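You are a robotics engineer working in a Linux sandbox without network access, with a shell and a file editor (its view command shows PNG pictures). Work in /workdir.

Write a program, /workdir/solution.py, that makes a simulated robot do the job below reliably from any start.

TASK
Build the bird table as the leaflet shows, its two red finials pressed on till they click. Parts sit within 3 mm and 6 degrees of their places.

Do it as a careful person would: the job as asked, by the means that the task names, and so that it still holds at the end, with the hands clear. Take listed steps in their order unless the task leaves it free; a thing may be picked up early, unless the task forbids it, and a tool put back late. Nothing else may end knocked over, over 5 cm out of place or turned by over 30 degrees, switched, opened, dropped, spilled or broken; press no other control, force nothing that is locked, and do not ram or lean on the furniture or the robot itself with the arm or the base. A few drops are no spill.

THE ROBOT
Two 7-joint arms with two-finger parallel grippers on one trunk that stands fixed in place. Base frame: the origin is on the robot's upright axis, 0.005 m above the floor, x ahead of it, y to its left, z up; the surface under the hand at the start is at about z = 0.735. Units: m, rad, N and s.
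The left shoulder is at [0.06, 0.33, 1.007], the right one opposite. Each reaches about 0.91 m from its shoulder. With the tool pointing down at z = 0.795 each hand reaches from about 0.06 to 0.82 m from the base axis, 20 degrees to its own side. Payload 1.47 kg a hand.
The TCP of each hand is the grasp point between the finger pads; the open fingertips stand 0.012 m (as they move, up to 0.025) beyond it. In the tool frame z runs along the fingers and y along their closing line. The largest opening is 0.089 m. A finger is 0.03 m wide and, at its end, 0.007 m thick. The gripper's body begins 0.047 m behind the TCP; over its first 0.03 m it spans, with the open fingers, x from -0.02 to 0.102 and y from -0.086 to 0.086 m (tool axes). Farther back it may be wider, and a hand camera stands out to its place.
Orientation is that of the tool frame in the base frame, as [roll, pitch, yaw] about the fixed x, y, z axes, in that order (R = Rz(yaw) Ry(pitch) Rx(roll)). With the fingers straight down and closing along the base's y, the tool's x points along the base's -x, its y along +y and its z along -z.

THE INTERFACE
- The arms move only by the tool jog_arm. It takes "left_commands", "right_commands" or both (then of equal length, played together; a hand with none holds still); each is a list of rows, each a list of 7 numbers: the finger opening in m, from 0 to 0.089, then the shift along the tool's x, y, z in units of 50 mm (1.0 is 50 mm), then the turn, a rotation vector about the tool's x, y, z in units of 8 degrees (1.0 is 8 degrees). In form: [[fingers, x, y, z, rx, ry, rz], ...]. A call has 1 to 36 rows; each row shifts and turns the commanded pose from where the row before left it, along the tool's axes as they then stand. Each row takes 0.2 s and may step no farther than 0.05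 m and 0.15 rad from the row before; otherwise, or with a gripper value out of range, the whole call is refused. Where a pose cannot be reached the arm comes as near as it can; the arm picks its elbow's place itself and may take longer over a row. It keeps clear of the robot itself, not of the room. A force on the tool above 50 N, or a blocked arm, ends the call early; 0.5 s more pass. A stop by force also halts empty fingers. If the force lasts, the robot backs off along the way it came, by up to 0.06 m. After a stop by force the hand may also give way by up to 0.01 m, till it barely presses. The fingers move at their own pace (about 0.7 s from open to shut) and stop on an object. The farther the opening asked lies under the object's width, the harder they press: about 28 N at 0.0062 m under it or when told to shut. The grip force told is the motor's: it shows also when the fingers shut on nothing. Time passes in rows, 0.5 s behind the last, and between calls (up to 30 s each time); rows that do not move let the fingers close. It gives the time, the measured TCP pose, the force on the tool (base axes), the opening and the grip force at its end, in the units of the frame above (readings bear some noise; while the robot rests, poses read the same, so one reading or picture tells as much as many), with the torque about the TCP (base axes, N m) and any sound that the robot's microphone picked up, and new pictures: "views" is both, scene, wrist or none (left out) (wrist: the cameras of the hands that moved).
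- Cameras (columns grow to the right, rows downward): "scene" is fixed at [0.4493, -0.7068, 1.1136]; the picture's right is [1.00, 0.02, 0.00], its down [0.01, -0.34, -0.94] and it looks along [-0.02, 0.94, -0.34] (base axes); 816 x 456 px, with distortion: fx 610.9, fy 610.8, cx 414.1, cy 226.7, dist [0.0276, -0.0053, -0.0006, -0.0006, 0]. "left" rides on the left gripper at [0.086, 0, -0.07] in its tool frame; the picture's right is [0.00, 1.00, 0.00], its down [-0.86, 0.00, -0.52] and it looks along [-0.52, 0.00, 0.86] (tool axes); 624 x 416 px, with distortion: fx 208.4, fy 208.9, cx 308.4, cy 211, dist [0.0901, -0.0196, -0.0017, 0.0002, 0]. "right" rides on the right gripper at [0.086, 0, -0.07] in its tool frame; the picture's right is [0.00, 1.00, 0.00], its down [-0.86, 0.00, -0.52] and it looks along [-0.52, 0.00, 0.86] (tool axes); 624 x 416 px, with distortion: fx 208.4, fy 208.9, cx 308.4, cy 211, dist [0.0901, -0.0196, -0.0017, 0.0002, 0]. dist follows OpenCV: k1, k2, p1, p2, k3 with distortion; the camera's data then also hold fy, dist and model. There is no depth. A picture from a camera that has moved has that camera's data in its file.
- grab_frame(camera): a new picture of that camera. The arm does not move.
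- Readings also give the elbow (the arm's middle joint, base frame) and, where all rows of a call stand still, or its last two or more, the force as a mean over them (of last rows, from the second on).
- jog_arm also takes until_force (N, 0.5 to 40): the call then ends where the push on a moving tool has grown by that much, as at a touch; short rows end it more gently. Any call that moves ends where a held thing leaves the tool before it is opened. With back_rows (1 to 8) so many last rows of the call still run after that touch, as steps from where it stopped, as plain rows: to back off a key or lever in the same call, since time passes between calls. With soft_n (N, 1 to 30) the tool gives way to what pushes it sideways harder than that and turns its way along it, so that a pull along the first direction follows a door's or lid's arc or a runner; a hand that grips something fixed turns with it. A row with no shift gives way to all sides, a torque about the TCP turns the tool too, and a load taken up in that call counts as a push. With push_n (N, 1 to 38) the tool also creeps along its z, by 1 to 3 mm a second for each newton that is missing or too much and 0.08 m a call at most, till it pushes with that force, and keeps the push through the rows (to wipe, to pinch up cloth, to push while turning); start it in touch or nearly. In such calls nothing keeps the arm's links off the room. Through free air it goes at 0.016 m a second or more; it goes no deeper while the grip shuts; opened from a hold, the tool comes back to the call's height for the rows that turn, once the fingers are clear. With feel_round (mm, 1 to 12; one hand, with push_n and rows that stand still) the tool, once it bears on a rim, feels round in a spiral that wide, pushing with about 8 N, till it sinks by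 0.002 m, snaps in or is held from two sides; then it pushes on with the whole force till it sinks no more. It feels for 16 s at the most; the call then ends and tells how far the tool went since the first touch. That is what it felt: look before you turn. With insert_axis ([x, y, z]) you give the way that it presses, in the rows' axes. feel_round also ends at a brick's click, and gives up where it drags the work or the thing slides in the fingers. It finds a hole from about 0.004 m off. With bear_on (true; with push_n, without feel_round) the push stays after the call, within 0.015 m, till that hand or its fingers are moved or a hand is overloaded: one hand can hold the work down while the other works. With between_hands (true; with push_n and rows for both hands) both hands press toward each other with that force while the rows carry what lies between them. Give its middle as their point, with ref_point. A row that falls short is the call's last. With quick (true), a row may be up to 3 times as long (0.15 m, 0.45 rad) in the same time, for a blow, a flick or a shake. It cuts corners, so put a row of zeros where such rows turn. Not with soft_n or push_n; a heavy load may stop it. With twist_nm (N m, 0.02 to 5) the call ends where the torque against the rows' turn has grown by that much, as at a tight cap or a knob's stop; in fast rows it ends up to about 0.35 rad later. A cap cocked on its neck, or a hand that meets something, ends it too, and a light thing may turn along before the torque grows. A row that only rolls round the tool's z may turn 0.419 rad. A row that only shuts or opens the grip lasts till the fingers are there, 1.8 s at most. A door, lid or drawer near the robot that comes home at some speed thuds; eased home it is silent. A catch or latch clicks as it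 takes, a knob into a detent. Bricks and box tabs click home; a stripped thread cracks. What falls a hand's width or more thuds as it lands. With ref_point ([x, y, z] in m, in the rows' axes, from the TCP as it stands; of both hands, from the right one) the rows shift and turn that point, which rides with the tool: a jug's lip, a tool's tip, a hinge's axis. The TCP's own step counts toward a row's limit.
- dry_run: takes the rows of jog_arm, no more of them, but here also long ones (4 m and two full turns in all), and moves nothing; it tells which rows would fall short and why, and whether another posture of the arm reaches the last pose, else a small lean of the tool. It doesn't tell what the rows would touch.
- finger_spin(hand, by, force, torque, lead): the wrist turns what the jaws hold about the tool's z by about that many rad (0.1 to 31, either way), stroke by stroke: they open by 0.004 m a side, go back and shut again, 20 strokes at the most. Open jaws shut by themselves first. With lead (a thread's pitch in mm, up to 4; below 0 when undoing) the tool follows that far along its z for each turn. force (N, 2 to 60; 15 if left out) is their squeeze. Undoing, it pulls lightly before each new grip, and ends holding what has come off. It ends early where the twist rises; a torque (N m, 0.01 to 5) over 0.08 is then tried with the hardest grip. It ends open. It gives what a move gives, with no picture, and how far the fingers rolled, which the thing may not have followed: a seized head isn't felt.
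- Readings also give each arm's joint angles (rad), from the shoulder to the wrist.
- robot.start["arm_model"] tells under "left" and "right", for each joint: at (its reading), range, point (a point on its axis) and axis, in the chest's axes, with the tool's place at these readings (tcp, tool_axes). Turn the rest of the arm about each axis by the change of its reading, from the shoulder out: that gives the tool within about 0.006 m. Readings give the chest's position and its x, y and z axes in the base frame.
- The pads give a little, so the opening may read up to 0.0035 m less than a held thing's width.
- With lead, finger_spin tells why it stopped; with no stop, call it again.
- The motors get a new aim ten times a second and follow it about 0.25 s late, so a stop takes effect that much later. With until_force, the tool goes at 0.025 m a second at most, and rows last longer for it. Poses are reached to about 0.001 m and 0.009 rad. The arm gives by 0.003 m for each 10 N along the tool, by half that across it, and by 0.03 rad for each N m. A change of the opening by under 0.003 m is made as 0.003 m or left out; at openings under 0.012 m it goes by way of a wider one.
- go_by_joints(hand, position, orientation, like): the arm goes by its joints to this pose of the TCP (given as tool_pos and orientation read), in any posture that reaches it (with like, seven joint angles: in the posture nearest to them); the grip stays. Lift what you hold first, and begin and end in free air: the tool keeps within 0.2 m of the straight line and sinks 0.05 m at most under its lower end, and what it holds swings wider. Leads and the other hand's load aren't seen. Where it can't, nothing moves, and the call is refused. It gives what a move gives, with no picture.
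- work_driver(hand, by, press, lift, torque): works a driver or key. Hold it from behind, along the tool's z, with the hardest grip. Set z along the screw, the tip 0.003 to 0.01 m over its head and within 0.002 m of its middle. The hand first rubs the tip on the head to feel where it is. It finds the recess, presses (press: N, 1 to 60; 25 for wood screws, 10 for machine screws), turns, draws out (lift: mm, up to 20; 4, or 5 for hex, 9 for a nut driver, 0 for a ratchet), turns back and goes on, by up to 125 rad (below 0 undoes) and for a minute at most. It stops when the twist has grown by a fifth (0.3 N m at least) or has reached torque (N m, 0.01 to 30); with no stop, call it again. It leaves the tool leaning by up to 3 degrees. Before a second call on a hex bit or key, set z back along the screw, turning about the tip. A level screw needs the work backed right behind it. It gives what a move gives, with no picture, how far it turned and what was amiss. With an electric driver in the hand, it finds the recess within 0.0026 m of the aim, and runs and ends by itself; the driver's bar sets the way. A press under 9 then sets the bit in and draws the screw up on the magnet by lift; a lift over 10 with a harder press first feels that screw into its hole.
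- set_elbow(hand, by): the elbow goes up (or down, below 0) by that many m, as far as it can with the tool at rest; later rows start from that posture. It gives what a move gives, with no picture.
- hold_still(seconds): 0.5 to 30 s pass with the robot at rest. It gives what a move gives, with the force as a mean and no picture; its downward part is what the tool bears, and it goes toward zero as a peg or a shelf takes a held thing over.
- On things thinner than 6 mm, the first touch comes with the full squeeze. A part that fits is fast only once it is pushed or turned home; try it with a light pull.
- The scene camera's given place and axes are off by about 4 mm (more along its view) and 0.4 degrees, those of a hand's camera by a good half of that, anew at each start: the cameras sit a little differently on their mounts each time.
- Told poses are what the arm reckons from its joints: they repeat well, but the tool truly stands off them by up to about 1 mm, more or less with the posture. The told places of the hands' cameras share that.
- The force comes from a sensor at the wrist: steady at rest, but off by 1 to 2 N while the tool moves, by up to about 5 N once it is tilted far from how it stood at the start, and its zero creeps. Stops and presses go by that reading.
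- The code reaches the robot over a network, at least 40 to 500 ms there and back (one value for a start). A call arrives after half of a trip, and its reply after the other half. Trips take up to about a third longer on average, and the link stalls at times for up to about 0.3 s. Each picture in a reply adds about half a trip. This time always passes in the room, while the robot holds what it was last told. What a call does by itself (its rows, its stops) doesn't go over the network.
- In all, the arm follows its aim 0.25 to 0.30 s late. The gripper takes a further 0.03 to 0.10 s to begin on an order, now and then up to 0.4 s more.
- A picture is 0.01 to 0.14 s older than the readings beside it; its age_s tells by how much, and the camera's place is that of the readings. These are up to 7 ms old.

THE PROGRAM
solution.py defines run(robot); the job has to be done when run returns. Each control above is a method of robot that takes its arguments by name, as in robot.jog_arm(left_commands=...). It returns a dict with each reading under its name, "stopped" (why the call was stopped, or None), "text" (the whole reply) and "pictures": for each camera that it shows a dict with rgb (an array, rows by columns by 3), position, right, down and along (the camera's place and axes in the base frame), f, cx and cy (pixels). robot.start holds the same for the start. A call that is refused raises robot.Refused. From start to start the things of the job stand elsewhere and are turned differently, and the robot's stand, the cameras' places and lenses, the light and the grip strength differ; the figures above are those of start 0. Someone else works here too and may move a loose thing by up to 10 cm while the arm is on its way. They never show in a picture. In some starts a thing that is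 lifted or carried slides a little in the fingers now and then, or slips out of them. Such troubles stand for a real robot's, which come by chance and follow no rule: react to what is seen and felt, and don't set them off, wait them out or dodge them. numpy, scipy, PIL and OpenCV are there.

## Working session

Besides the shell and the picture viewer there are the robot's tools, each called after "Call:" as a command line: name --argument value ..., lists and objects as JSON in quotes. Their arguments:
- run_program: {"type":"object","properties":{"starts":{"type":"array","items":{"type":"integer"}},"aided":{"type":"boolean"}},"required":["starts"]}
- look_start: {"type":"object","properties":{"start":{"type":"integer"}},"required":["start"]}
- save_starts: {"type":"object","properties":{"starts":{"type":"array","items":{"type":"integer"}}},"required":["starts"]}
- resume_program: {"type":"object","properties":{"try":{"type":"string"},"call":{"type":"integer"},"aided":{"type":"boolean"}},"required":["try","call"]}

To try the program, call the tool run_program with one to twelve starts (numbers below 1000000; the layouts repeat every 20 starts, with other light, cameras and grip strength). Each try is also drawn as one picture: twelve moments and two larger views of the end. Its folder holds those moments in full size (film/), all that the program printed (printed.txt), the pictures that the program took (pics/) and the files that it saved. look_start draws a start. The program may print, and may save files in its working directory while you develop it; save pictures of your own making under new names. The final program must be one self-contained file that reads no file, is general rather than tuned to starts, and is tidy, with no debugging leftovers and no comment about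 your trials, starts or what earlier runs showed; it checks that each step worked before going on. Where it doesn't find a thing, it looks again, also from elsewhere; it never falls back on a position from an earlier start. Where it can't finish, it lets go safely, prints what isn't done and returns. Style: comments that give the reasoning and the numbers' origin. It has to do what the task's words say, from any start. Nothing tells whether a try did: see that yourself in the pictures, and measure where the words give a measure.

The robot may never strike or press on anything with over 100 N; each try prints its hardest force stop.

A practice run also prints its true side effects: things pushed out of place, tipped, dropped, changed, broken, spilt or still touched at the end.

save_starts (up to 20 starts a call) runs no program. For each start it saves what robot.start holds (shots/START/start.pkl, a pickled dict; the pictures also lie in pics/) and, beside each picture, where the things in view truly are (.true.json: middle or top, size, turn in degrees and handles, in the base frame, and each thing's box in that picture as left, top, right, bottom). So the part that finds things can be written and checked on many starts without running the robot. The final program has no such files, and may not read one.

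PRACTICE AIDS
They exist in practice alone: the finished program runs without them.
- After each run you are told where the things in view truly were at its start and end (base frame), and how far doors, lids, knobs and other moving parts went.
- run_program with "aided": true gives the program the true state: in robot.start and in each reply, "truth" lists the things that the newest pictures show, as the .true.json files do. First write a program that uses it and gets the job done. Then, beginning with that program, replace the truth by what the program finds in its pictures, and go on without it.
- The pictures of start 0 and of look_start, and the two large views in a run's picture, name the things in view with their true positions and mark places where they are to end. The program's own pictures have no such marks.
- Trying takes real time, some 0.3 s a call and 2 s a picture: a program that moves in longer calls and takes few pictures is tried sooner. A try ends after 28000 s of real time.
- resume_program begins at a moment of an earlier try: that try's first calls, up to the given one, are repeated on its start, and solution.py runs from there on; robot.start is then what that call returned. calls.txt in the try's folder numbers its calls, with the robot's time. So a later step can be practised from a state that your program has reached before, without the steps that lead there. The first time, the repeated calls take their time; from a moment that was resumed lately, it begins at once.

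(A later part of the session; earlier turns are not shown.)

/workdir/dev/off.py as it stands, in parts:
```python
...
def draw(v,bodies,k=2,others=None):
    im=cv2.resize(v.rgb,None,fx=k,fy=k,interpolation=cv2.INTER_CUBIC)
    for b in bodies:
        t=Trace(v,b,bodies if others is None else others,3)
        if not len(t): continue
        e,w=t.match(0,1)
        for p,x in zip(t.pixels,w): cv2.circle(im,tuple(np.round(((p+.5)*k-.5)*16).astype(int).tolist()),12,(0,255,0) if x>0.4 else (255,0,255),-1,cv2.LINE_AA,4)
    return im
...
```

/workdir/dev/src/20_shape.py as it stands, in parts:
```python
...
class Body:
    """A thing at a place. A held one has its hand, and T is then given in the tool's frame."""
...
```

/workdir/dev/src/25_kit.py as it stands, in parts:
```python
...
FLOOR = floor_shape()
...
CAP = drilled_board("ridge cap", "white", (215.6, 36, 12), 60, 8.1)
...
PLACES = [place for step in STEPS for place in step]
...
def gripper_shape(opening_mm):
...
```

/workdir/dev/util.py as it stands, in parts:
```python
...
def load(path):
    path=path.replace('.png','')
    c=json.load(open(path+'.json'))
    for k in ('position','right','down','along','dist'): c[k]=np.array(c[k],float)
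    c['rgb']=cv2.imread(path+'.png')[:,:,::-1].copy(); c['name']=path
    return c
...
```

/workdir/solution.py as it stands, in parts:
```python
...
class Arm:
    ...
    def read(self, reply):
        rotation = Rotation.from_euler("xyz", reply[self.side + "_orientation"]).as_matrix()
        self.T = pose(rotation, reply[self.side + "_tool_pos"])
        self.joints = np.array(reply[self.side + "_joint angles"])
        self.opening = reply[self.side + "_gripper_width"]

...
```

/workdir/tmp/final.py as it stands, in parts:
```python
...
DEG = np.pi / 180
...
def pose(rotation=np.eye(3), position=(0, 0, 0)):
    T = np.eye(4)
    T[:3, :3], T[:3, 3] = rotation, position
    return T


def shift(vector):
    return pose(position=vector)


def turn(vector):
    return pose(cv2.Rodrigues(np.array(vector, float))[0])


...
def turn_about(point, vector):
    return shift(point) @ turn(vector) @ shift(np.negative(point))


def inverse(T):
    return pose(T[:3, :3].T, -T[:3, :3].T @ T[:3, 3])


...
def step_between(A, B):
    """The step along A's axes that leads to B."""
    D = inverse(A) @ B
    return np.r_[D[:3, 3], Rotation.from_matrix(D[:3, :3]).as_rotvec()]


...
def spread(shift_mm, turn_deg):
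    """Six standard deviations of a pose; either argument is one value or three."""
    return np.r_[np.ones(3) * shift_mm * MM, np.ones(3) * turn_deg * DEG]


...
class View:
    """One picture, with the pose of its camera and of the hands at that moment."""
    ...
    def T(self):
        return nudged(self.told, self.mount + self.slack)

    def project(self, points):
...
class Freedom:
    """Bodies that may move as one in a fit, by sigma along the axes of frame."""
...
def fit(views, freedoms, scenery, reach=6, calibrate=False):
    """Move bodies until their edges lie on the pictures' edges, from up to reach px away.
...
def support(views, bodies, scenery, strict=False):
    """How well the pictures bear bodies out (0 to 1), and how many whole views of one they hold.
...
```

```bash
cd /workdir/dev; ls ../runs/036_start152/film; cat > t44.py <<'E'
import os; os.environ['OPENBLAS_NUM_THREADS']='1'
from off import *
rows=[]
for item in "151 .599 .115 .758 85;152 .575 .257 .752 79".split(';'):
    s,x,y,z,yaw=item.split(); d=f'/workdir/runs/036_start{s}'
    P=sorted(glob.glob(d+'/pics/*.png'),key=lambda p:int(os.path.basename(p).split('_')[0]))[-6:]
    mounts={'left':np.zeros(6),'right':np.zeros(6)}; V=[]
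    for p in P:
        pic=json.load(open(p[:-3]+'json')); pic['rgb']=cv2.imread(p)[:,:,::-1].copy()
        v=View(pic,mounts[p.split('_')[-1][:-4]],{},[])
        cam=pose(Rotation.from_matrix(np.array([[0,1,0],[-.857,0,-.515],[-.515,0,.857]]).T).as_matrix(),(0.086,0,-0.07))
        v.grippers=[Body(gripper_shape(89),v.told@inverse(cam))]; V.append(v)
    V=V[1:]
    F=shift((float(x),float(y),float(z)-.009))@turn(Z*float(yaw)*DEG)
    built=[Body(FLOOR,F)]+[Body(p.shape,F@p.T) for p in PLACES]
    fit(V,[Freedom(built,spread(.4,(.02,.02,.4)))],built,8,True); fit(V,[Freedom(built,spread(.2,(.02,.02,.2)))],built,3,True)
    cap=[b for b in built if b.shape is CAP][0]; o=[q for q in built if q is not cap]
    print(s,[round(support(V,[Body(CAP,cap.T@turn_about(CAP.centre,X*a*DEG))],o)[0],2) for a in range(-6,7)])
    for W,r in((V,5),(V,2),(V[1:],2),(V[:1],2)):
        t=Body(CAP,cap.T); fit(W,[Freedom([t],spread(3,4))],o,r); print(step_between(cap.T,t.T)/spread(1,1))
    ims=[]
    for v in V[1:]:
        u,w=np.rint(v.project(cap.centre)).astype(int); k=2;r=110
        ims.append(cv2.copyMakeBorder(draw(v,[cap],k,built),r*k,r*k,r*k,r*k,0)[w*k:w*k+2*r*k,u*k:u*k+2*r*k])
    rows.append(np.hstack(ims))
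cv2.imwrite('/workdir/tmp/a.png',np.vstack(rows)[:,:,::-1])
E
python t44.py
```

```text
00_0s.png
01_34s.png
02_104s.png
03_177s.png
04_245s.png
05_343s.png
06_474s.png
07_677s.png
08_880s.png
09_1083s.png
10_1271s.png
11_1440s.png
151 [np.float64(0.71), np.float64(0.72), np.float64(0.72), np.float64(0.73), np.float64(0.74), np.float64(0.73), np.float64(0.74), np.float64(0.73), np.float64(0.72), np.float64(0.71), np.float64(0.69), np.float64(0.67), np.float64(0.64)]
[-0.68 -0.36  0.01 -2.28 -0.28  0.13]
[-0.63 -0.2  -0.32 -1.15 -0.17  0.13]
[-0.56 -0.54 -0.47 -2.86 -0.04  0.11]
[-1.22 -0.74 -0.37 -0.86  0.29 -0.43]
152 [np.float64(0.68), np.float64(0.69), np.float64(0.7), np.float64(0.71), np.float64(0.71), np.float64(0.72), np.float64(0.71), np.float64(0.71), np.float64(0.71), np.float64(0.7), np.float64(0.69), np.float64(0.68), np.float64(0.68)]
[-0.26 -1.1  -0.3  -3.05  0.09 -0.05]
[-0.26 -1.1  -0.33 -3.02  0.1  -0.05]
[-0.26 -1.37 -0.55 -4.04  0.08 -0.07]
[ 1.46  2.07 -2.74  4.75 -1.18 -0.14]
```

View /workdir/tmp/a.png

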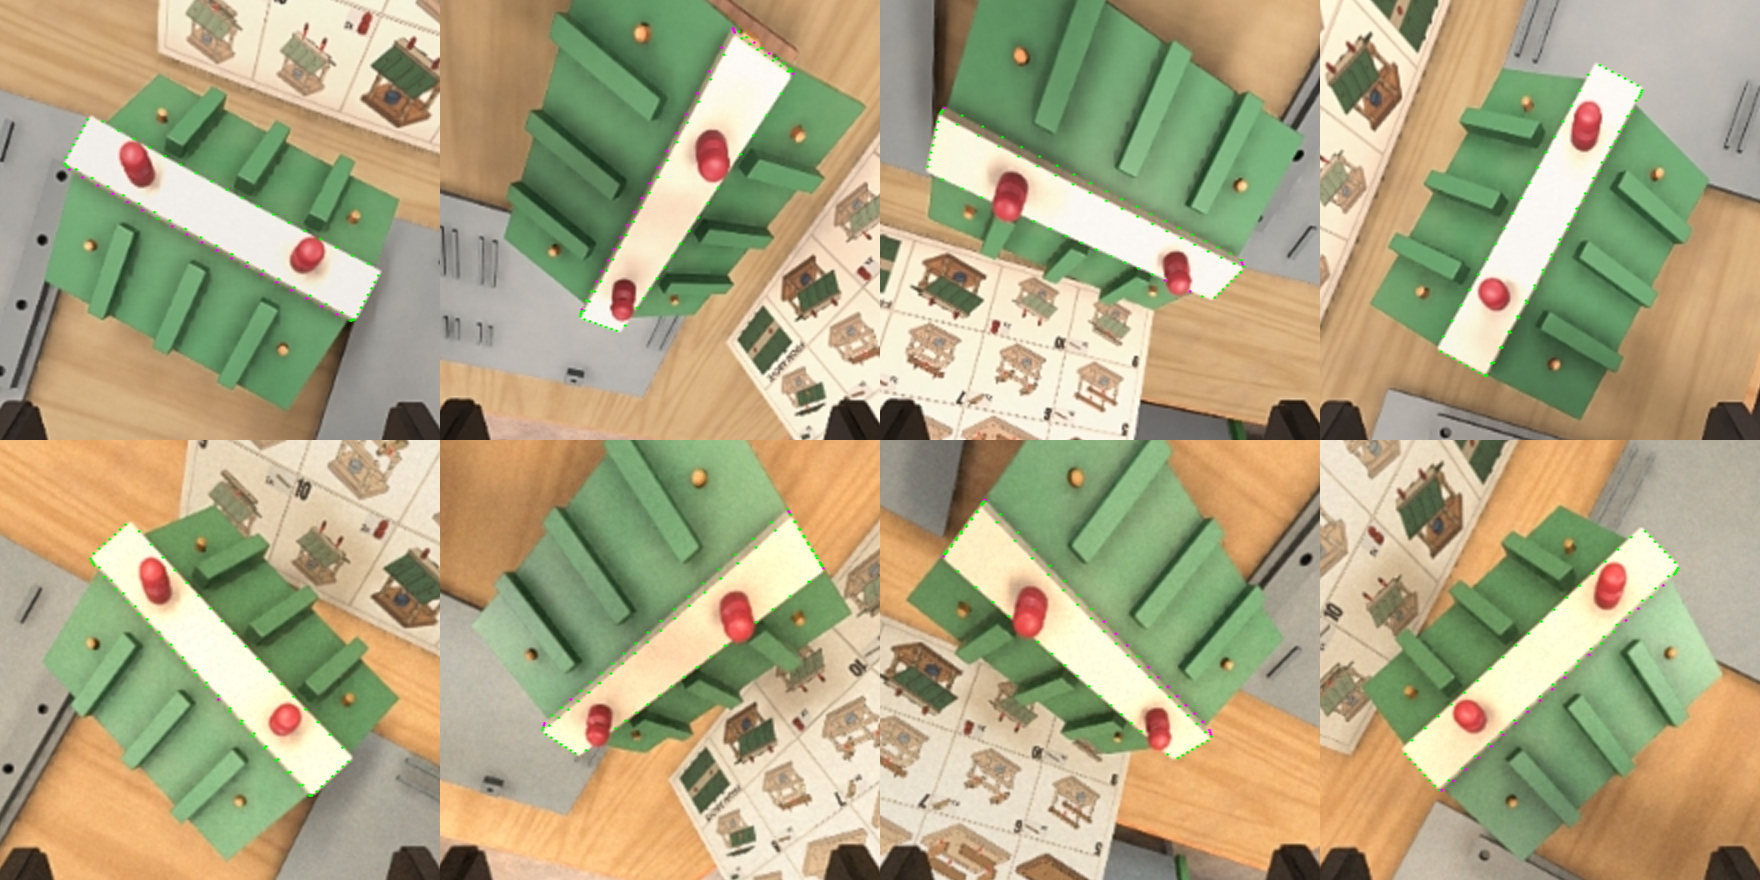

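```bash
cd /workdir/dev; python - <<'E'
import cv2,glob,numpy as np
ims=[]
for s in (151,152):
    im=cv2.imread(sorted(glob.glob(f'/workdir/runs/036_start{s}/film/11_*'))[0]); b,g,r=[im[...,i].astype(int) for i in range(3)]
    m=((g>r+25)&(g>b+20)).astype(np.uint8); m[:120]=0
    n,l,st,c=cv2.connectedComponentsWithStats(cv2.dilate(m,np.ones((9,9))))
    print(im.shape,[(st[i].tolist()) for i in np.argsort(-st[:,4])[1:4]])
    ims.append(im)
cv2.imwrite('/workdir/tmp/a.png',np.hstack([cv2.resize(i[90:330,270:570],None,fx=3,fy=3,interpolation=cv2.INTER_CUBIC) for i in ims]))
E
```

```text
(400, 640, 3) [[321, 135, 85, 65, 3492]]
(400, 640, 3) [[264, 123, 100, 80, 3880], [273, 359, 43, 24, 807], [67, 284, 20, 22, 382]]
```

View /workdir/tmp/a.png

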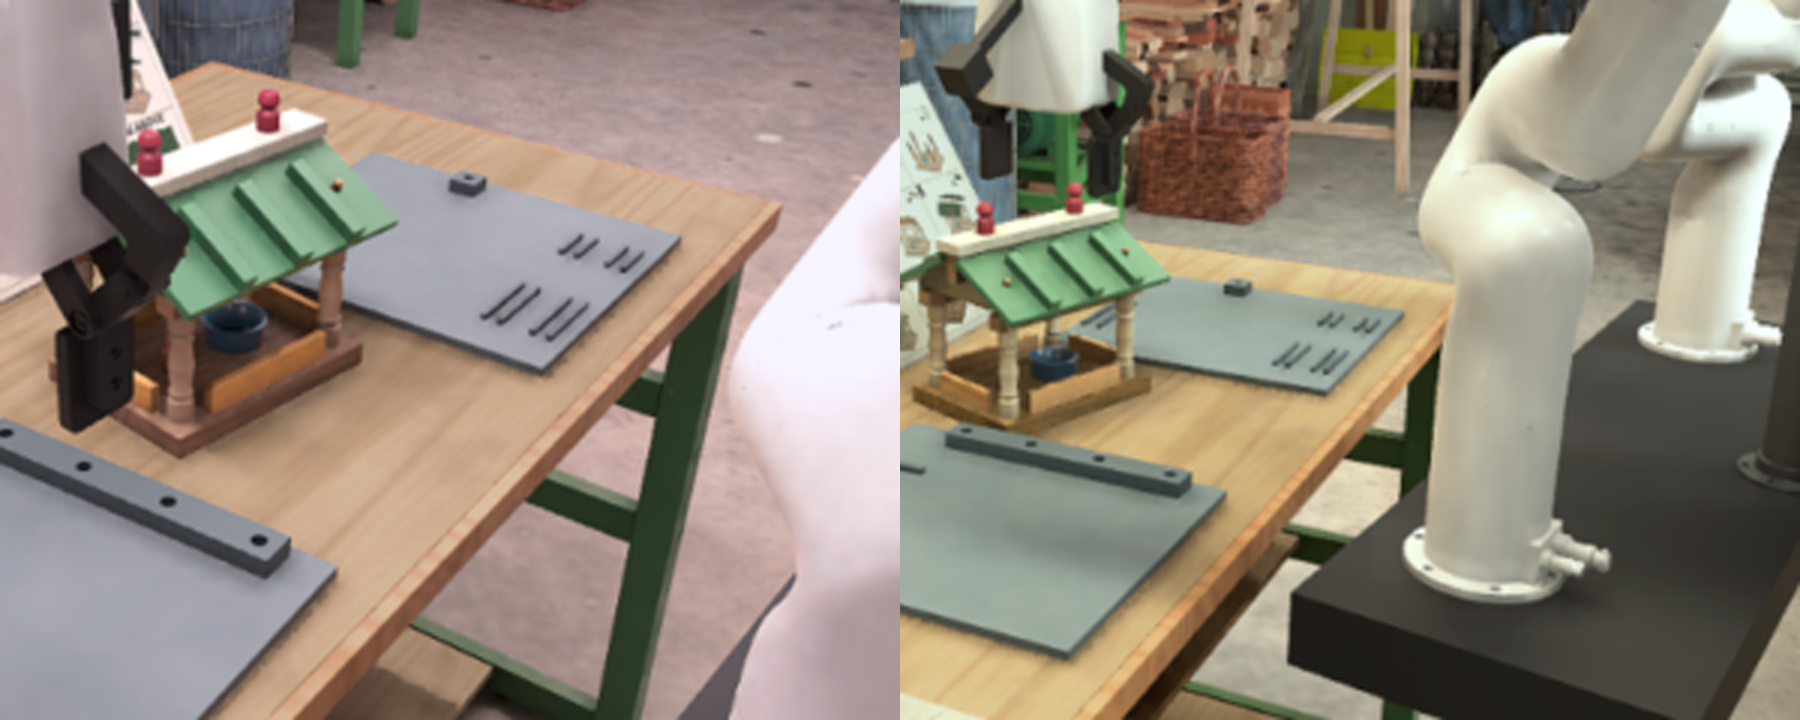

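```bash
cd /workdir; cmp solution.py runs/036_start153/solution.py && echo same; grep -n -i -E "truth|pickle|open\(|# dev|start [0-9]|debug|TODO" solution.py; python - <<'E'
import ast,re,collections
s=open('/workdir/solution.py').read(); t=ast.parse(s)
names=[n.name for n in ast.walk(t) if isinstance(n,(ast.FunctionDef,ast.ClassDef))]+[x.id for n in t.body if isinstance(n,ast.Assign) for tt in n.targets for x in ast.walk(tt) if isinstance(x,ast.Name)]
print('unused:',[n for n in set(names) if len(re.findall(r'\b'+n+r'\b',s))<2 and not n.startswith('__')])
E
cat runs/036_start*/printed.txt | sort | uniq -c; grep -l slipped runs/036_start*/printed.txt | wc -l
```

```text
same
unused: []
      2 Looking again: the fingers met something by the finial.
      2 Looking again: the fingers missed the finial.
      1 Looking again: the fingers missed the seed dish.
      2 Looking again: the finial has been moved.
      1 Looking again: the finial has slid in the fingers.
      1 Looking again: the finial slipped out of the fingers.
      2 Looking again: the left arm fell short.
      1 Looking again: the long slat has been moved.
      3 Looking again: the long slat slipped out of the fingers.
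      1 Looking again: the post slipped out of the fingers.
      2 Looking again: the roof panel slipped out of the fingers.
      1 Looking again: the seed dish has slid in the fingers.
      1 Looking again: the short slat slipped out of the fingers.
      2 Looking again: the wall plate slipped out of the fingers.
     12 The bird table is built, and both finials have clicked.
6
```

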